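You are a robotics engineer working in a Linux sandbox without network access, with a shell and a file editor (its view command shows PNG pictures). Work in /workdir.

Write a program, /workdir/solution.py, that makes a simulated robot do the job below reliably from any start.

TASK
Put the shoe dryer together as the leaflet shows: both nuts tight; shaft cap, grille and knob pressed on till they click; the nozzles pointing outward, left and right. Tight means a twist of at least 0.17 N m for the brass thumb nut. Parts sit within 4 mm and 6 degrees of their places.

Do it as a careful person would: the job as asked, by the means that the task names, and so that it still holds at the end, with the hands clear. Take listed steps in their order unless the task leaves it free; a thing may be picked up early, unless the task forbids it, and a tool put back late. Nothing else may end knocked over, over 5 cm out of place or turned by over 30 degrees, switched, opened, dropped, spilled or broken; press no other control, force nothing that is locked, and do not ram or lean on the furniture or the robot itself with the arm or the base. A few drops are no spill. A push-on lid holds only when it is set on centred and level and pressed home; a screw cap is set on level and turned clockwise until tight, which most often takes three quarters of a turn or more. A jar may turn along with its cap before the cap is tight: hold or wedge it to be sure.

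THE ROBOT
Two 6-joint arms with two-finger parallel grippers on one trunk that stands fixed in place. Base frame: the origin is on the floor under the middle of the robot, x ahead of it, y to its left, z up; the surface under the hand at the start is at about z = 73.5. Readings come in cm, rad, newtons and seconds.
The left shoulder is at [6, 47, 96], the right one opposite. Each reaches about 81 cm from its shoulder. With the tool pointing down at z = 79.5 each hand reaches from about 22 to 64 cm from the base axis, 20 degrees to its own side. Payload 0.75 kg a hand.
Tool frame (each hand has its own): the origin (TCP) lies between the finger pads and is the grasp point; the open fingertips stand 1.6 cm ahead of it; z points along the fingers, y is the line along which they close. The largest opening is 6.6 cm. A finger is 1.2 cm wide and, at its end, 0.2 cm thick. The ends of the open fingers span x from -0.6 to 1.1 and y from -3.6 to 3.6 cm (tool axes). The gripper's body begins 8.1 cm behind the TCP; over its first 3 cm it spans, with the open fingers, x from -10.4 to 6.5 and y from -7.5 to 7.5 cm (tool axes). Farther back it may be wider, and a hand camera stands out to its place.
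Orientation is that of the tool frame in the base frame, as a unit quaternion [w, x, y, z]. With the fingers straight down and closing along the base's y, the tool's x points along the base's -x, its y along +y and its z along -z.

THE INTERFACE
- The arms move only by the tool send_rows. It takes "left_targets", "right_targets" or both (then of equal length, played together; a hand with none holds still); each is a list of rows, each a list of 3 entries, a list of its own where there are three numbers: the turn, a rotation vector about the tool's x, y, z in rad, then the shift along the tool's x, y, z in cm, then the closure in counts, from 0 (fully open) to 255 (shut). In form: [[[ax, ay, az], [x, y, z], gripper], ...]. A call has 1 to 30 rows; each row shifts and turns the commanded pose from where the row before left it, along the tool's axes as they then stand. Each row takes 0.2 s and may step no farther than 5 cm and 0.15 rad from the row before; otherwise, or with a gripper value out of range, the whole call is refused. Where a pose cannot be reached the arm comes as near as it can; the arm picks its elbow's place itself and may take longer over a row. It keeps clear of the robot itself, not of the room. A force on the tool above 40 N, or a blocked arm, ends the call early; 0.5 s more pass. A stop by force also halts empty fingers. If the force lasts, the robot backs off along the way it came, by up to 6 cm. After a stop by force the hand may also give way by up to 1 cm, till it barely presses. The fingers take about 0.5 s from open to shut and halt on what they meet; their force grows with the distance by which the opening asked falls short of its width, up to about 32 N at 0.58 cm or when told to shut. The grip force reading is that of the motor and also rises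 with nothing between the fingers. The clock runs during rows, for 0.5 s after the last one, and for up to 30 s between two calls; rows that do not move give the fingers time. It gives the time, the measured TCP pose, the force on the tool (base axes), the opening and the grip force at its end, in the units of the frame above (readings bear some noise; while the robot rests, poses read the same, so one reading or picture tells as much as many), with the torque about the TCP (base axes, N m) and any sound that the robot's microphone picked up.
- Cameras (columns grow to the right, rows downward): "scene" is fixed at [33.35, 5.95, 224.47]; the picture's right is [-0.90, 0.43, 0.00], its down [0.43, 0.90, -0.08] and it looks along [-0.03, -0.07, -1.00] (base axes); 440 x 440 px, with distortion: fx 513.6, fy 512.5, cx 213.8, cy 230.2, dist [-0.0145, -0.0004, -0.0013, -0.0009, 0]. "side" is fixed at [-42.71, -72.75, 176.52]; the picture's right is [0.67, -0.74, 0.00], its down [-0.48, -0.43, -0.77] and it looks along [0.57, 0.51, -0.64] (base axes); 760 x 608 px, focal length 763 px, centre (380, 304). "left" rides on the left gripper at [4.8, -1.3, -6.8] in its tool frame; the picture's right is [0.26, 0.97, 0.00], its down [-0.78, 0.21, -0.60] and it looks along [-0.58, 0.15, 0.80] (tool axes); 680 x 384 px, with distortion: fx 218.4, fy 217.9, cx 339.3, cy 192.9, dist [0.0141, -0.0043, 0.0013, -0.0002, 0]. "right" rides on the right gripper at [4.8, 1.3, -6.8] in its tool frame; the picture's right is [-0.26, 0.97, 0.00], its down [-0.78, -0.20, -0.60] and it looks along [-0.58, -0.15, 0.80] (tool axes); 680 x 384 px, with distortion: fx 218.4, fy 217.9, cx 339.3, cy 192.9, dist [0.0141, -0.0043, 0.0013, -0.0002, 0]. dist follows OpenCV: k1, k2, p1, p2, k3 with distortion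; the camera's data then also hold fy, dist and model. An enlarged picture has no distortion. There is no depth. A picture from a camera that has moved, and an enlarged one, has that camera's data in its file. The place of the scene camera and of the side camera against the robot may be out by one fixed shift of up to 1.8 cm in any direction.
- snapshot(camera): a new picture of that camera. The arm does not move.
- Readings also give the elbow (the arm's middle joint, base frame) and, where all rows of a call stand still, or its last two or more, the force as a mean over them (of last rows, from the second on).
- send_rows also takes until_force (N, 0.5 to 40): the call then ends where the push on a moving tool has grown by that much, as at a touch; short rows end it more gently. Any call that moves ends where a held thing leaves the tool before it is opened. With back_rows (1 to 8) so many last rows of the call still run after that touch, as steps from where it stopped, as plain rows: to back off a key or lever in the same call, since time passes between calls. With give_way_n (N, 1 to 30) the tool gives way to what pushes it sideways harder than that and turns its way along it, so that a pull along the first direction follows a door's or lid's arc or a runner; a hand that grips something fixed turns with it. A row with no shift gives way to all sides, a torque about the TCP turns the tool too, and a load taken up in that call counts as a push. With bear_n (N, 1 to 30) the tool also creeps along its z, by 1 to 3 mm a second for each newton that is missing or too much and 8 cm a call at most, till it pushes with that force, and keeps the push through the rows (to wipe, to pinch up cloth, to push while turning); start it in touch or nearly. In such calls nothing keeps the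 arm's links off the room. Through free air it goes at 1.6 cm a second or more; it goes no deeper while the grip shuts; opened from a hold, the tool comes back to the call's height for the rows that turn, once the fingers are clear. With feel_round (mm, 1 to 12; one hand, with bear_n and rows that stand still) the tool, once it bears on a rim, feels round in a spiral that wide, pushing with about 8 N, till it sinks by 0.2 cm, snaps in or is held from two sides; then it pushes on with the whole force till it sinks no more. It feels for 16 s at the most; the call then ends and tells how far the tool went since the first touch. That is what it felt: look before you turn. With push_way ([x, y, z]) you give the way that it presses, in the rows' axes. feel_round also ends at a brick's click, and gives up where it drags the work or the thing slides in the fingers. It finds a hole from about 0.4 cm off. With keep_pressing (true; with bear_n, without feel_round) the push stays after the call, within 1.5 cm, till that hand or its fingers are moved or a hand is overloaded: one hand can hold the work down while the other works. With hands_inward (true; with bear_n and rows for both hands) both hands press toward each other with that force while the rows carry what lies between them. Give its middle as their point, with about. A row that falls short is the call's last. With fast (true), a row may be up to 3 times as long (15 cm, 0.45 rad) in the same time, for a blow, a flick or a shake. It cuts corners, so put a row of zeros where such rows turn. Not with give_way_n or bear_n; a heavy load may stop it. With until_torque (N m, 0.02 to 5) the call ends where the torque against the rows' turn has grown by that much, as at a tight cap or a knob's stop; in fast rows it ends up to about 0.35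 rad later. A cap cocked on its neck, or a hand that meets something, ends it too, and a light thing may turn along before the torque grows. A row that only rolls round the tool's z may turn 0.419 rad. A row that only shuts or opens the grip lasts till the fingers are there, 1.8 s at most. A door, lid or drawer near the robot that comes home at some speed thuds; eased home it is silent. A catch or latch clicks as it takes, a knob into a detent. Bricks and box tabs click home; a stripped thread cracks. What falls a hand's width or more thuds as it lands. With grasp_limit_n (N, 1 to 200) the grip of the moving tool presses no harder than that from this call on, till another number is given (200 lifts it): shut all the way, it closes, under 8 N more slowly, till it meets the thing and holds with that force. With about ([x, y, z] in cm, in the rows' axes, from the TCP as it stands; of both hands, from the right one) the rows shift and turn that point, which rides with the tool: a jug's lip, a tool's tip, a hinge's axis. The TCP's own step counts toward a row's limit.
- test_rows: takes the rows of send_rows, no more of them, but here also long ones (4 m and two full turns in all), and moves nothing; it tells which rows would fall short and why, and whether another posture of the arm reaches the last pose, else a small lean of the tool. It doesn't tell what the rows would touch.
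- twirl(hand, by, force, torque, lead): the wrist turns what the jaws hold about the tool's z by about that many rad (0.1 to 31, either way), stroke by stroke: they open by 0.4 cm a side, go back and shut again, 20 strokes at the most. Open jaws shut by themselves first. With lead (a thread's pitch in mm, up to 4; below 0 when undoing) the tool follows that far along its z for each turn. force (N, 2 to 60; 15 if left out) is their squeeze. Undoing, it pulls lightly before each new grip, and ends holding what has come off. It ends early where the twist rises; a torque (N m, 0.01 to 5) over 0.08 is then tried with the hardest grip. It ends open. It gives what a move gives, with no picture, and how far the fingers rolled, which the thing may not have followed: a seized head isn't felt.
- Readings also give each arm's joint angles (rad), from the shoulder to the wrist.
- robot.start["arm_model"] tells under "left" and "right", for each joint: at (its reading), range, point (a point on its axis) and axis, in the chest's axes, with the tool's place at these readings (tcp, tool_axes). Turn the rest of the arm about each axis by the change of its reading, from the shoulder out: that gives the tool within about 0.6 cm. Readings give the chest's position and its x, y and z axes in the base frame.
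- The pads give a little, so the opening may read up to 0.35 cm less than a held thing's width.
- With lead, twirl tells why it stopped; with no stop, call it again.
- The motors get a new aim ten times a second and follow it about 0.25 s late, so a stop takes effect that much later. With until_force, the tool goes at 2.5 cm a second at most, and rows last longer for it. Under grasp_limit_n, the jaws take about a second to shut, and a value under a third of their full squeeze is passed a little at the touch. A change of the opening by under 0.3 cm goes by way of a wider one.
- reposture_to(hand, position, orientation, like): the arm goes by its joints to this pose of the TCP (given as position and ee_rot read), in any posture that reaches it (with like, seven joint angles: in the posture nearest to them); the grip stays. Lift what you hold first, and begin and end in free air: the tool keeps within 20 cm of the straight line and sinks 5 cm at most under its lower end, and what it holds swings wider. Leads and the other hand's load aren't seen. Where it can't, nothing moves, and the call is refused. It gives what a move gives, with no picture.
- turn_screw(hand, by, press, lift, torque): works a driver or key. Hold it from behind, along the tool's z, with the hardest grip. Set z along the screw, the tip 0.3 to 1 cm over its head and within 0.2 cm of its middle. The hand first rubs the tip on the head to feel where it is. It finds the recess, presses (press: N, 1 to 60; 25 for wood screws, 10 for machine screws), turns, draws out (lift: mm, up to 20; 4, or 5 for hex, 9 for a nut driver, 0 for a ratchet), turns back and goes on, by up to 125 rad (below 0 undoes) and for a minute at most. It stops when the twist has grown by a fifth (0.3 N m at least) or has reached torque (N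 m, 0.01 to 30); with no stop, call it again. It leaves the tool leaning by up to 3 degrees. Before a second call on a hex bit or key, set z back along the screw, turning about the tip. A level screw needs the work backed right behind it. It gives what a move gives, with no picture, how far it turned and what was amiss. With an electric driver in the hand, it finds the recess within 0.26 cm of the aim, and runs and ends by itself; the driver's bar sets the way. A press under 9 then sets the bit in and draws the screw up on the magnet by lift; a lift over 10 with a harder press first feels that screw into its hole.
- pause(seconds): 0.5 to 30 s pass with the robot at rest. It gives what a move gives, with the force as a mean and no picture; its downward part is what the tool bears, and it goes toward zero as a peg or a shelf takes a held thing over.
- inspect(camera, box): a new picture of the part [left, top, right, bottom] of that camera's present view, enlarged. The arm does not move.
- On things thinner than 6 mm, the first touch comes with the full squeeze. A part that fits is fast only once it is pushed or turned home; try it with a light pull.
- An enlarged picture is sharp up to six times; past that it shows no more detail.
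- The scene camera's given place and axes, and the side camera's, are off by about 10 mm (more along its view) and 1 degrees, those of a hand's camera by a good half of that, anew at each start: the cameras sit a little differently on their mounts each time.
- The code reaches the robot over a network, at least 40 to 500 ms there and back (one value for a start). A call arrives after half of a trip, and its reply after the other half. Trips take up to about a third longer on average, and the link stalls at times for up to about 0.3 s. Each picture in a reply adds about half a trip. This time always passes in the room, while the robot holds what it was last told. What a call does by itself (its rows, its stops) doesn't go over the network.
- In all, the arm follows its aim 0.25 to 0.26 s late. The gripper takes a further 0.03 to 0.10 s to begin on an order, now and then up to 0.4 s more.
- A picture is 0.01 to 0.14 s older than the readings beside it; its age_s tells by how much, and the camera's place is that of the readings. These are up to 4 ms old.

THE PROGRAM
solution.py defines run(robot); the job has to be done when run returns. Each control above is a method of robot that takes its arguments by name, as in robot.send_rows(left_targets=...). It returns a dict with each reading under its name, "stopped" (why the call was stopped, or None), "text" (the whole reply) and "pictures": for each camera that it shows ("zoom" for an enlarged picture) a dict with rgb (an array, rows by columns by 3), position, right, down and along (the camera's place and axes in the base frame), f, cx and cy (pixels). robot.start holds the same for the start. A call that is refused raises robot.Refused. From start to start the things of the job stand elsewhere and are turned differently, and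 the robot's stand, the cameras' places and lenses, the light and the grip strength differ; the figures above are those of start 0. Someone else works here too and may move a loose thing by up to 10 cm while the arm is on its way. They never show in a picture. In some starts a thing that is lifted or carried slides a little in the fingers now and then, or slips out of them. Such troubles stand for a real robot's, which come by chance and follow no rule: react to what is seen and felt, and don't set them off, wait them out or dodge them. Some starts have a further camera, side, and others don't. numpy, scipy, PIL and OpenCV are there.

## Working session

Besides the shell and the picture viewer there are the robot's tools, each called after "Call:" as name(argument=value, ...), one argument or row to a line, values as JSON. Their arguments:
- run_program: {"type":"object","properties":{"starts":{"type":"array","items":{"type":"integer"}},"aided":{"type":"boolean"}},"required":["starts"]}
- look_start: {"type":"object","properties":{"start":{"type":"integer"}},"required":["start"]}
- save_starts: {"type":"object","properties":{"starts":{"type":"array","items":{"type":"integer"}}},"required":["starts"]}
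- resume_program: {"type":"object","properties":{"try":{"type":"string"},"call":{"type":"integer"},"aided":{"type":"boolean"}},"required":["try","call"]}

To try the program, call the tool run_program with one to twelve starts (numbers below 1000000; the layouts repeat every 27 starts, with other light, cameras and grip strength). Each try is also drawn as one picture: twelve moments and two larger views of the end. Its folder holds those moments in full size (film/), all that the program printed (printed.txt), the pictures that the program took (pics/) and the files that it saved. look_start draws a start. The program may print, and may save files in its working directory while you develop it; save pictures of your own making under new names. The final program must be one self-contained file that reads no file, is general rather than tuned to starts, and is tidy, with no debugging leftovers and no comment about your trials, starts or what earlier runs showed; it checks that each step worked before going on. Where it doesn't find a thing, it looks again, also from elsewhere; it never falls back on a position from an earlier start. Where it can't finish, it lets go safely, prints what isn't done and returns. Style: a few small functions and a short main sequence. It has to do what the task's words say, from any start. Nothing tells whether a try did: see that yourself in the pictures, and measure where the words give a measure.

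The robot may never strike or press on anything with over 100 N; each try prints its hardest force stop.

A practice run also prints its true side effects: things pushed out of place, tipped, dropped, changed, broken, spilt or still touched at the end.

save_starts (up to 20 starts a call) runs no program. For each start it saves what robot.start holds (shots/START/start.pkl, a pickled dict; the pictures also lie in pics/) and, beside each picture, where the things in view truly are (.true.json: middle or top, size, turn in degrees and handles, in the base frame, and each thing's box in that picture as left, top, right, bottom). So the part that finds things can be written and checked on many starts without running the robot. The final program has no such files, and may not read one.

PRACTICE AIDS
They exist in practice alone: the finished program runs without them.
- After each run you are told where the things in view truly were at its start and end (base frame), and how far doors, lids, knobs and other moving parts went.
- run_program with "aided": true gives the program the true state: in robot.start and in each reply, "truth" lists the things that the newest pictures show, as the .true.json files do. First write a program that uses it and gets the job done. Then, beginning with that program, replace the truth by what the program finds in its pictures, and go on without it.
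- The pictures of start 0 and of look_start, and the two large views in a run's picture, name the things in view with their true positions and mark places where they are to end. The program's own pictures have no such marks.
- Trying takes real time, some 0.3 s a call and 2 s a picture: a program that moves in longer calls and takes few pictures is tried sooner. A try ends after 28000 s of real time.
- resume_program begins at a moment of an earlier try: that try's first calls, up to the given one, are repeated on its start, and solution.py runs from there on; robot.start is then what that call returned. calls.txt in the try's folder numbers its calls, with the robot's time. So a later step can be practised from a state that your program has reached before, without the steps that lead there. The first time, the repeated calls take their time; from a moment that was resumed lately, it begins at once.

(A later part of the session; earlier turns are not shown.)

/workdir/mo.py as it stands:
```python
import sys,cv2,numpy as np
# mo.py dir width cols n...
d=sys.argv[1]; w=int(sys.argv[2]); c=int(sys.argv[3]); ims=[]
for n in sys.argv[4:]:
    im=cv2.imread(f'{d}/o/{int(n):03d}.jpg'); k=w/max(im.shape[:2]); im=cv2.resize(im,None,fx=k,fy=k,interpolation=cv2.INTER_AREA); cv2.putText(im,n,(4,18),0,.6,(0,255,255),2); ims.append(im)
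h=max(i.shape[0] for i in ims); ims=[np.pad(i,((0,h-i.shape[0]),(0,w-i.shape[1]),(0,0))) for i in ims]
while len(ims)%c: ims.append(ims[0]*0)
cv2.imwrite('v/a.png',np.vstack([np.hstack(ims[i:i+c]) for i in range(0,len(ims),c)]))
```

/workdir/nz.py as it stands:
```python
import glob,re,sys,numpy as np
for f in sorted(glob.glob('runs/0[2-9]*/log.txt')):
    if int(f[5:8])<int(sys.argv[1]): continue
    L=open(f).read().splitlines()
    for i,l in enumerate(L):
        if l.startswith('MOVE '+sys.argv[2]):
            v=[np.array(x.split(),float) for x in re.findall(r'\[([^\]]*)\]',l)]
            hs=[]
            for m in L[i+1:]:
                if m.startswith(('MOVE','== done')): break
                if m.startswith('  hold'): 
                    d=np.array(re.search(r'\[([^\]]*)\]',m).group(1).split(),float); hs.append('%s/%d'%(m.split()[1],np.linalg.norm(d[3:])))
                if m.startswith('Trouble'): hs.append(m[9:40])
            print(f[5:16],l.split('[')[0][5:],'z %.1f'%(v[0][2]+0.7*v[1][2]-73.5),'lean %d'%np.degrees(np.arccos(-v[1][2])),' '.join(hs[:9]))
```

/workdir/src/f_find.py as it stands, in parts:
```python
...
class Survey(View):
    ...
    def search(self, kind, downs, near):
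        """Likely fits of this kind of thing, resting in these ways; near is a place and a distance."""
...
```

```bash
cd /workdir && for k in fan cap filter pot lid nut grille knob long short; do python nz.py 29 $k | sed 's/029_start//' | cut -c1-150; done
```

```text
28 fan right False 6.5  z 1.2 lean 0 0.74/0 0.77/0
28 fan right True 1.4  z 1.2 lean 0 0.72/0 0.77/0 0.8/0 0.73/0
31 fan left True 7.9  z 1.4 lean 21 the fan is not where it was
31 fan right True 6.8  z 1.1 lean 21 0.72/0 0.74/0 0.74/0 0.63/0
46 fan left True 2.1  z 1.2 lean 8 0.6/0 0.75/0 0.76/0 0.67/0
47 fan left False 3.9  z 1.2 lean 0 0.68/0 0.74/0
47 fan left True 1.6  z 1.2 lean 0 0.74/0 0.77/0 0.74/0 0.67/0
28 cap right True 2.8  z 1.3 lean 8 0.65/0 0.69/0 0.68/0
31 cap left True 5.2  z 1.1 lean 36 0.74/0 0.81/0 0.78/0
46 cap left True 5.2  z 1.4 lean 14 0.56/0 0.7/0 0.68/0
47 cap right False 2.8  z 1.2 lean 0 0.65/0 0.61/0
47 cap right True 2.1  z 0.9 lean 0 0.58/0 0.64/0 0.64/0
28 filter left False 29.0  z 4.8 lean 0 0.62/0 0.68/0
28 filter right True 9.4  z 4.3 lean 21 0.56/0 0.66/0 0.63/0 0.69/0 0.59/0
28 filter left False 28.7  z 4.8 lean 0 0.62/0 0.65/0
28 filter right True 9.5  z 4.3 lean 21 0.57/0 0.66/0 0.64/0 0.7/0 0.56/1
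31 filter left True 16.8  z 4.5 lean 36 0.5/1 0.68/0 0.67/0 0.69/0 0.62/0
31 filter left True 9.6  z 4.7 lean 14 0.47/1 0.53/0 0.54/1 0.58/0 0.6/0
46 filter left True 4.8  z 4.8 lean 0 0.52/0 0.58/0 0.58/0 0.57/0 0.58/0 the filter does not sit right
46 filter left True 4.3  z 5.5 lean 8 0.5/1 0.62/3 0.58/0 0.56/0 0.54/0
46 filter left True 5.5  z 4.8 lean 0 0.53/0 0.58/0 0.61/0 0.56/0 0.53/0
47 filter left True 5.5  z 4.8 lean 8 0.57/0 0.6/0 0.59/0 0.58/0 0.5/0
47 filter left True 3.4  z 4.8 lean 0 0.55/0 0.58/0 0.61/0 0.65/0 0.58/1
28 pot right False 4.0  z 2.8 lean 0 0.69/0 0.7/0
28 pot right True 1.9  z 2.8 lean 8 the pot is not where it was
28 pot right True 1.9  z 2.8 lean 8 0.71/0 0.68/0 0.73/0 0.6/0
28 pot right True 7.2  z 3.0 lean 29 0.57/0 0.61/1 0.55/1 0.32/0
31 pot right True 2.1  z 2.8 lean 0 0.58/0 0.61/0 0.62/0 0.64/0
31 pot left True 5.5  z 2.9 lean 21 0.51/0 0.58/1 0.62/0 0.46/0
46 pot left True 5.2  z 2.7 lean 21 0.7/0 0.75/0 0.74/0 0.72/0
46 pot left True 4.3  z 2.7 lean 21 0.86/0 0.86/0 0.88/0 0.88/0
47 pot left True 3.9  z 2.9 lean 14 0.55/0 0.64/1 0.65/0 0.63/0
47 pot left True 5.3  z 3.0 lean 29 0.61/1 0.62/0 0.68/0 0.42/0
28 lid left True 4.0  z 0.8 lean 29 0.8/0 0.79/0 0.78/0 0.65/0
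31 lid left True 3.4  z 0.9 lean 21 0.73/0 0.83/0 0.84/0 0.7/0
46 lid left True 1.2  z 0.9 lean 0 0.77/0 0.73/0 0.71/0 0.69/0
47 lid left True 1.2  z 0.9 lean 0 0.76/0 0.72/0 0.73/0 0.68/0
28 nut right True 1.7  z 1.2 lean 0 0.63/1 0.76/0 0.75/0 0.68/1
28 nut left True 4.1  z 1.5 lean 29 0.73/0 0.78/0 0.77/0 0.74/1
31 nut right True 1.9  z 1.2 lean 0 0.63/1 0.57/0 0.57/0 0.52/1
31 nut right True 2.5  z 1.2 lean 8 0.58/1 0.51/0 0.49/1 0.48/1
46 nut left True 2.8  z 1.2 lean 0 0.55/1 0.48/1 0.52/0 0.59/1
46 nut right True 6.5  z 1.1 lean 29 0.69/0 0.74/0 0.77/0 0.73/0
47 nut right True 1.6  z 1.2 lean 0 0.49/1 0.6/0 0.63/0 0.6/1
47 nut left True 6.2  z 1.5 lean 36 0.71/1 0.77/0 0.75/0 0.69/1
28 grille right True 0.8  z 1.3 lean 0 0.74/0 0.72/0 0.73/0
31 grille right True 0.8  z 1.3 lean 0 0.67/0 0.74/0 0.76/0
46 grille right True 4.0  z 1.5 lean 21 0.82/1 0.77/0 0.77/0
47 grille right True 0.8  z 1.3 lean 0 0.7/0 0.67/0 0.71/0
28 knob right True 3.5  z 1.2 lean 14 0.71/0 0.6/1 0.62/0 the knob does not sit right there is no way to get at the p there is no way to get at the p 
31 knob right True 2.1  z 1.2 lean 8 0.43/0 0.5/0 0.52/0
46 knob left True 1.7  z 1.2 lean 0 0.55/0 0.49/0 0.5/0 0.47/0 0.5/0 the knob does not sit right
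46 knob left True 2.3  z 7.7 lean 0 0.58/1 0.45/0 0.41/0
47 knob right True 6.8  z 1.1 lean 21 0.73/0 0.48/0 0.54/0
28 long tube right True 2.1  z 8.0 lean 14 0.54/0 0.66/0 0.69/0 0.69/0
28 long tube right True 3.7  z 11.8 lean 36 0.65/0 0.67/0 0.66/0 0.67/0
31 long tube right True 0.8  z 7.9 lean 0 0.67/0 0.66/0 0.61/0 0.58/0
31 long tube right True 1.1  z 7.9 lean 0 0.68/0 0.68/0 0.68/0 0.66/0
46 long tube right True 6.0  z 11.2 lean 57 0.62/0 0.73/0 0.74/0 0.75/1
46 long tube right True 1.5  z 10.2 lean 8 0.67/0 0.68/0 0.68/0 0.67/1
47 long tube right True 2.6  z 8.0 lean 21 0.57/0 0.64/0 0.63/0 0.64/0
47 long tube right True 4.6  z 11.8 lean 43 0.45/1 0.45/0 0.45/0 0.45/1 0.44/0 0.43/1
28 short tube right True 3.0  z 5.6 lean 21 0.61/0 0.59/0 0.63/0 0.66/0
28 short tube right True 4.3  z 5.8 lean 36 0.7/0 0.64/0 0.63/0 0.66/0
31 short tube right True 2.0  z 5.4 lean 14 0.59/0 0.59/0 0.62/0 0.57/0
31 short tube right True 2.5  z 5.6 lean 21 0.61/0 0.53/0 0.54/0 0.57/0
46 short tube right False 4.1  z 5.6 lean 21 0.59/0 0.62/0
46 short tube right True 4.6  z 5.3 lean 43 0.73/0 0.73/0 0.75/0 0.77/0
46 short tube right True 1.0  z 4.5 lean 0 0.53/0 0.55/0 0.58/0 0.55/0
47 short tube right True 2.9  z 5.6 lean 14 0.44/0 0.58/0 0.62/0 0.63/1
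47 short tube right True 3.3  z 5.7 lean 29 0.66/0 0.59/0 0.64/0 0.65/0
```

```bash
cd /workdir && cat > sh.py <<'E'
import sys,re
# sh.py RUNDIR pattern before after : condensed log around a pattern
L=open('runs/%s/log.txt'%sys.argv[1]).read().replace('\n     [o',' [o').splitlines()
drop=re.compile(sys.argv[5] if len(sys.argv)>5 else r'^      ?\d+ \[|^   lower|^   ease')
L=[l for l in L if not drop.search(l)]
last=-1
for i,l in enumerate(L):
    if re.search(sys.argv[2],l):
        a=max(last+1,i-int(sys.argv[3])); last=min(len(L)-1,i+int(sys.argv[4]))
        if a<=last: print('--'); print('\n'.join(x[:170] for x in L[a:last+1]))
E
python sh.py 029_start46 'filter does not sit' 12 1; python sh.py 029_start31 'AUDIT|no way' 9 6; grep -h "^   in " runs/029_start*/log.txt | awk '{printf "%s ", $2}'
```

```text
--
  hold 0.58 222 0.69 [-0.    0.   -0.01  0.01 -0.06 -0.04] [o032] c131
  seat 0.79 250 [ 0.   -0.02  0.05] load off [ 0.07 -0.03  3.88  0.41 -0.07  0.01] [o033] c131
  hold 0.57 225 0.69 [ 0.    0.   -0.11  0.01 -0.15 -0.26] [o034] c141
   press 6 0.31 [-5.3  7.6  5.2] [-0.04  0.98 -0.19  0.17 -0.08 -0.17]
   press 8 0.34 [ 1.6 -2.7  7.6] [ 0.    1.5   0.62  0.03  0.96 -0.08]
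   press 10 0.34 [ 4.5 -4.7 10.8] [-0.02  1.61  0.45 -0.02  0.49 -0.08]
   press 12 0.32 [-0.5  0.5 10.3] [ 0.08  1.47  0.06  0.06 -0.1  -0.15]
  hold 0.58 208 0.69 [ 0.3  -0.02 -0.22 -0.07 -0.68  0.08] [o035] c153
   in 0.54 [ 0.01 -0.01  1.  ]
  housing 0.74 393 [-0.03 -0.02 -0.03] [-0.15 -0.04 -0.13] [o036] c157
  track filter 0.65 235 [-0.15  0.01  0.04] [-0.49  0.51 -0.01] [o037] c158
  FINAL filter False [ 0.38 -0.03  0.63 -0.06  1.26 -0.11]
Trouble: the filter does not sit right
  travel left [ 24.  66. 106.] risk 1.1 31
--
  found pot 0.69 [29.46 20.39 73.5 ] 1.0
  found pot 0.56 [25.68  4.22 73.5 ] 1.0
  found fan 0.74 [20.09 12.28 73.5 ] 1.0
  found grille 0.66 [ 51.68 -53.27  73.5 ] 1.0
  found nut 0.71 [ 28.76 -40.77  73.5 ] 1.0
  found nut 0.69 [ 26.52 -24.16  73.5 ] 1.0
  found knob 0.53 [ 27.71 -52.32  73.5 ] 1.0
  found cap 0.56 [34.65 11.84 73.5 ] 1.0
  found rack 0.5 [ 43.32 -33.6   73.5 ] 1.0
  AUDIT filter [31.8 35.6 76.5] 0 4.0
  AUDIT long tube [ 58.7 -25.6  80.6] 0 8.5 [o005] c39
== saved survey call 39
  travel left [28.4  0.  91.5] risk 1.1 33 [o006] c42
  travel left [30.4 24.  91.5] risk 0.5 13
  found filter 0.48 [32.14 36.01 74.1 ] 1.0 [o007] c44
  travel left [28.4  0.  91.5] risk 0.5 13 [o008] c46
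--
  travel left [30.4 24.  91.5] risk 0.5 13 [o009] c48
--
  found filter 0.6 [30.89 31.75 74.1 ] 1.0
  found pot 0.58 [29.45 20.41 73.5 ] 1.0
  found pot 0.58 [25.69  4.23 73.5 ] 1.0
  found fan 0.76 [26.45 14.05 73.5 ] 1.0
  found grille 0.66 [ 51.68 -53.27  73.5 ] 1.0
  found nut 0.71 [ 28.76 -40.77  73.5 ] 1.0
  found nut 0.69 [ 26.52 -24.17  73.5 ] 1.0
  found knob 0.53 [ 27.71 -52.32  73.5 ] 1.0
  found cap 0.56 [34.65 11.84 73.5 ] 1.0
  AUDIT filter [31.8 35.6 76.5] 0 4.0
  AUDIT long tube [ 58.7 -25.6  80.6] 0 8.5 [o015] c67
MOVE fan right True 6.8 [26.66 13.39 75.24] [-0.12  0.36 -0.93] [39.09 -9.17 75.5 ]
  travel right [27.22 11.69 80.67] risk 1.7 49
  track fan 0.73 265 [-0.05 -0.17 -0.13] [-0.12 -0.19  0.  ] [o016] c70
  track fan 0.71 267 [0.05 0.06 0.18] [ 0.01 -0.17  0.17] [o017] c72
  at pick [-0.08  0.16 -0.05]
--
  hold 0.72 250 5.23 [-0.06 -0.02  0.05  0.07  0.11  0.07] [o018] c78
--
  track short tube 0.61 191 [-0.01 -0.05 -0.16] [-0.06 -1.01 -0.  ] [o199] c843
  FINAL short tube False [-0.15  0.1  -0.2  -0.03 -0.41  0.  ]
== done short tube call 843 cpu 159 wall 1176
  travel right [28.88 -1.8  97.5 ] risk 1.0 29 [o200] c845
  travel right [  2. -80. 106.] risk 1.6 46
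  travel left [30.4 24.  91.5] risk 0.9 27 [o201] c849
  travel left [30.4 46.  91.5] risk 0.4 12 [o202] c851
  travel left [52.4 36.  91.5] risk 0.5 14
  found long tube 0.46 [65.93 16.11 75.2 ] 0.0 [o203] c853
Trouble: there is no way to get at the part
  travel left [ 24.  66. 106.] risk 0.6 18
  housing 0.59 347 [-0.06 -0.06  0.03] [0.04 0.03 0.09] [o204] c863
  found long tube 0.51 [ 58.78 -25.92  73.5 ] 1.0
  found nozzle 0.62 [ 56.76 -41.38  73.33] 1.0
  found nozzle 0.61 [ 35.47 -21.83  73.4 ] 1.0
  found nozzle 0.58 [ 35.33 -31.82  73.21] 1.0
-0.04 0.27 0.26 0.09 0.04 -0.02 0.04 -0.04 -0.18 -0.03 0.01 -0.0 0.0 -0.05 0.05 0.1 -0.02 0.32 0.26 0.06 0.22 0.2 0.03 0.01 -0.05 -0.24 0.01 -0.11 -0.09 0.12 0.08 -0.03 0.17 0.02 0.54 0.23 0.2 -0.03 0.14 0.02 0.06 0.1 -0.02 -0.05 -0.03 -0.03 1.07 0.68 0.09 0.05 0.08 -0.07 -0.01 -0.03 0.36 0.32 0.26 0.17 0.04 0.02 0.03 -0.18 0.01 -0.18 -0.01 0.07 -0.15 -0.17 0.24 -0.11 
```

```bash
cd /workdir && python sh.py 029_start31 'saved survey' 24 22; rm -f v/a.png; python mo.py runs/029_start31 780 2 5 10 203 204 && echo ok
```

```text
--
  travel left [39.03  3.34 99.35] risk 0.6 17
  housing 0.51 832 [-0.12  0.26  0.23] [-0.02  1.02 -0.24] [o003] c29
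  travel left [ 24.  66. 106.] risk 0.9 27
  housing 0.6 823 [-0.01 -0.03  0.01] [ 0.03 -0.    0.07] [o004] c39
  found lid 0.6 [47.92 17.6  73.51] 1.0
  found long tube 0.53 [ 52.53 -31.46  73.5 ] 1.0
  found nozzle 0.63 [ 56.61 -41.18  73.33] 1.0
  found nozzle 0.63 [ 35.29 -21.68  73.39] 1.0
  found nozzle 0.59 [ 35.16 -31.67  73.21] 1.0
  found nozzle 0.55 [ 38.11 -43.87  73.37] 1.0
  found short tube 0.6 [ 27.71 -32.61  73.5 ] 1.0
  found short tube 0.59 [ 67.83 -46.08  73.5 ] 1.0
  found filter 0.61 [30.89 31.75 74.1 ] 1.0
  found pot 0.69 [29.46 20.39 73.5 ] 1.0
  found pot 0.56 [25.68  4.22 73.5 ] 1.0
  found fan 0.74 [20.09 12.28 73.5 ] 1.0
  found grille 0.66 [ 51.68 -53.27  73.5 ] 1.0
  found nut 0.71 [ 28.76 -40.77  73.5 ] 1.0
  found nut 0.69 [ 26.52 -24.16  73.5 ] 1.0
  found knob 0.53 [ 27.71 -52.32  73.5 ] 1.0
  found cap 0.56 [34.65 11.84 73.5 ] 1.0
  found rack 0.5 [ 43.32 -33.6   73.5 ] 1.0
  AUDIT filter [31.8 35.6 76.5] 0 4.0
  AUDIT long tube [ 58.7 -25.6  80.6] 0 8.5 [o005] c39
== saved survey call 39
  travel left [28.4  0.  91.5] risk 1.1 33 [o006] c42
  travel left [30.4 24.  91.5] risk 0.5 13
  found filter 0.48 [32.14 36.01 74.1 ] 1.0 [o007] c44
  travel left [28.4  0.  91.5] risk 0.5 13 [o008] c46
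  travel left [30.4 24.  91.5] risk 0.5 13 [o009] c48
  travel left [30.4 46.  91.5] risk 0.4 12 [o010] c50
  travel left [52.4 36.  91.5] risk 0.5 14 [o011] c52
  travel left [56.   18.14 89.95] risk 0.5 15
  found long tube 0.55 [ 58.56 -26.01  73.5 ] 1.0 [o012] c54
SITE [39.09 -9.17 73.7 ] [39.09 -9.17 73.7 ]
MOVE fan left True 7.9 [20.07 12.28 75.52] [-0.37  0.   -0.93] [39.09 -9.17 75.5 ]
  travel left [21.87 12.28 80.96] risk 0.8 17
  track fan 0.07 265 [-0.35  1.63  0.94] [-0.    0.25  0.02] [o013] c56
Trouble: the fan is not where it was
  travel left [ 24.  66. 106.] risk 1.1 32
  housing 0.6 823 [-0.01 -0.03  0.02] [ 0.03 -0.    0.06] [o014] c67
  found lid 0.6 [47.92 17.6  73.51] 1.0
  found long tube 0.53 [ 52.53 -31.46  73.5 ] 1.0
  found nozzle 0.63 [ 35.29 -21.68  73.39] 1.0
  found nozzle 0.63 [ 56.61 -41.19  73.34] 1.0
  found nozzle 0.59 [ 35.16 -31.67  73.21] 1.0
  found nozzle 0.55 [ 38.11 -43.86  73.37] 1.0
ok
```

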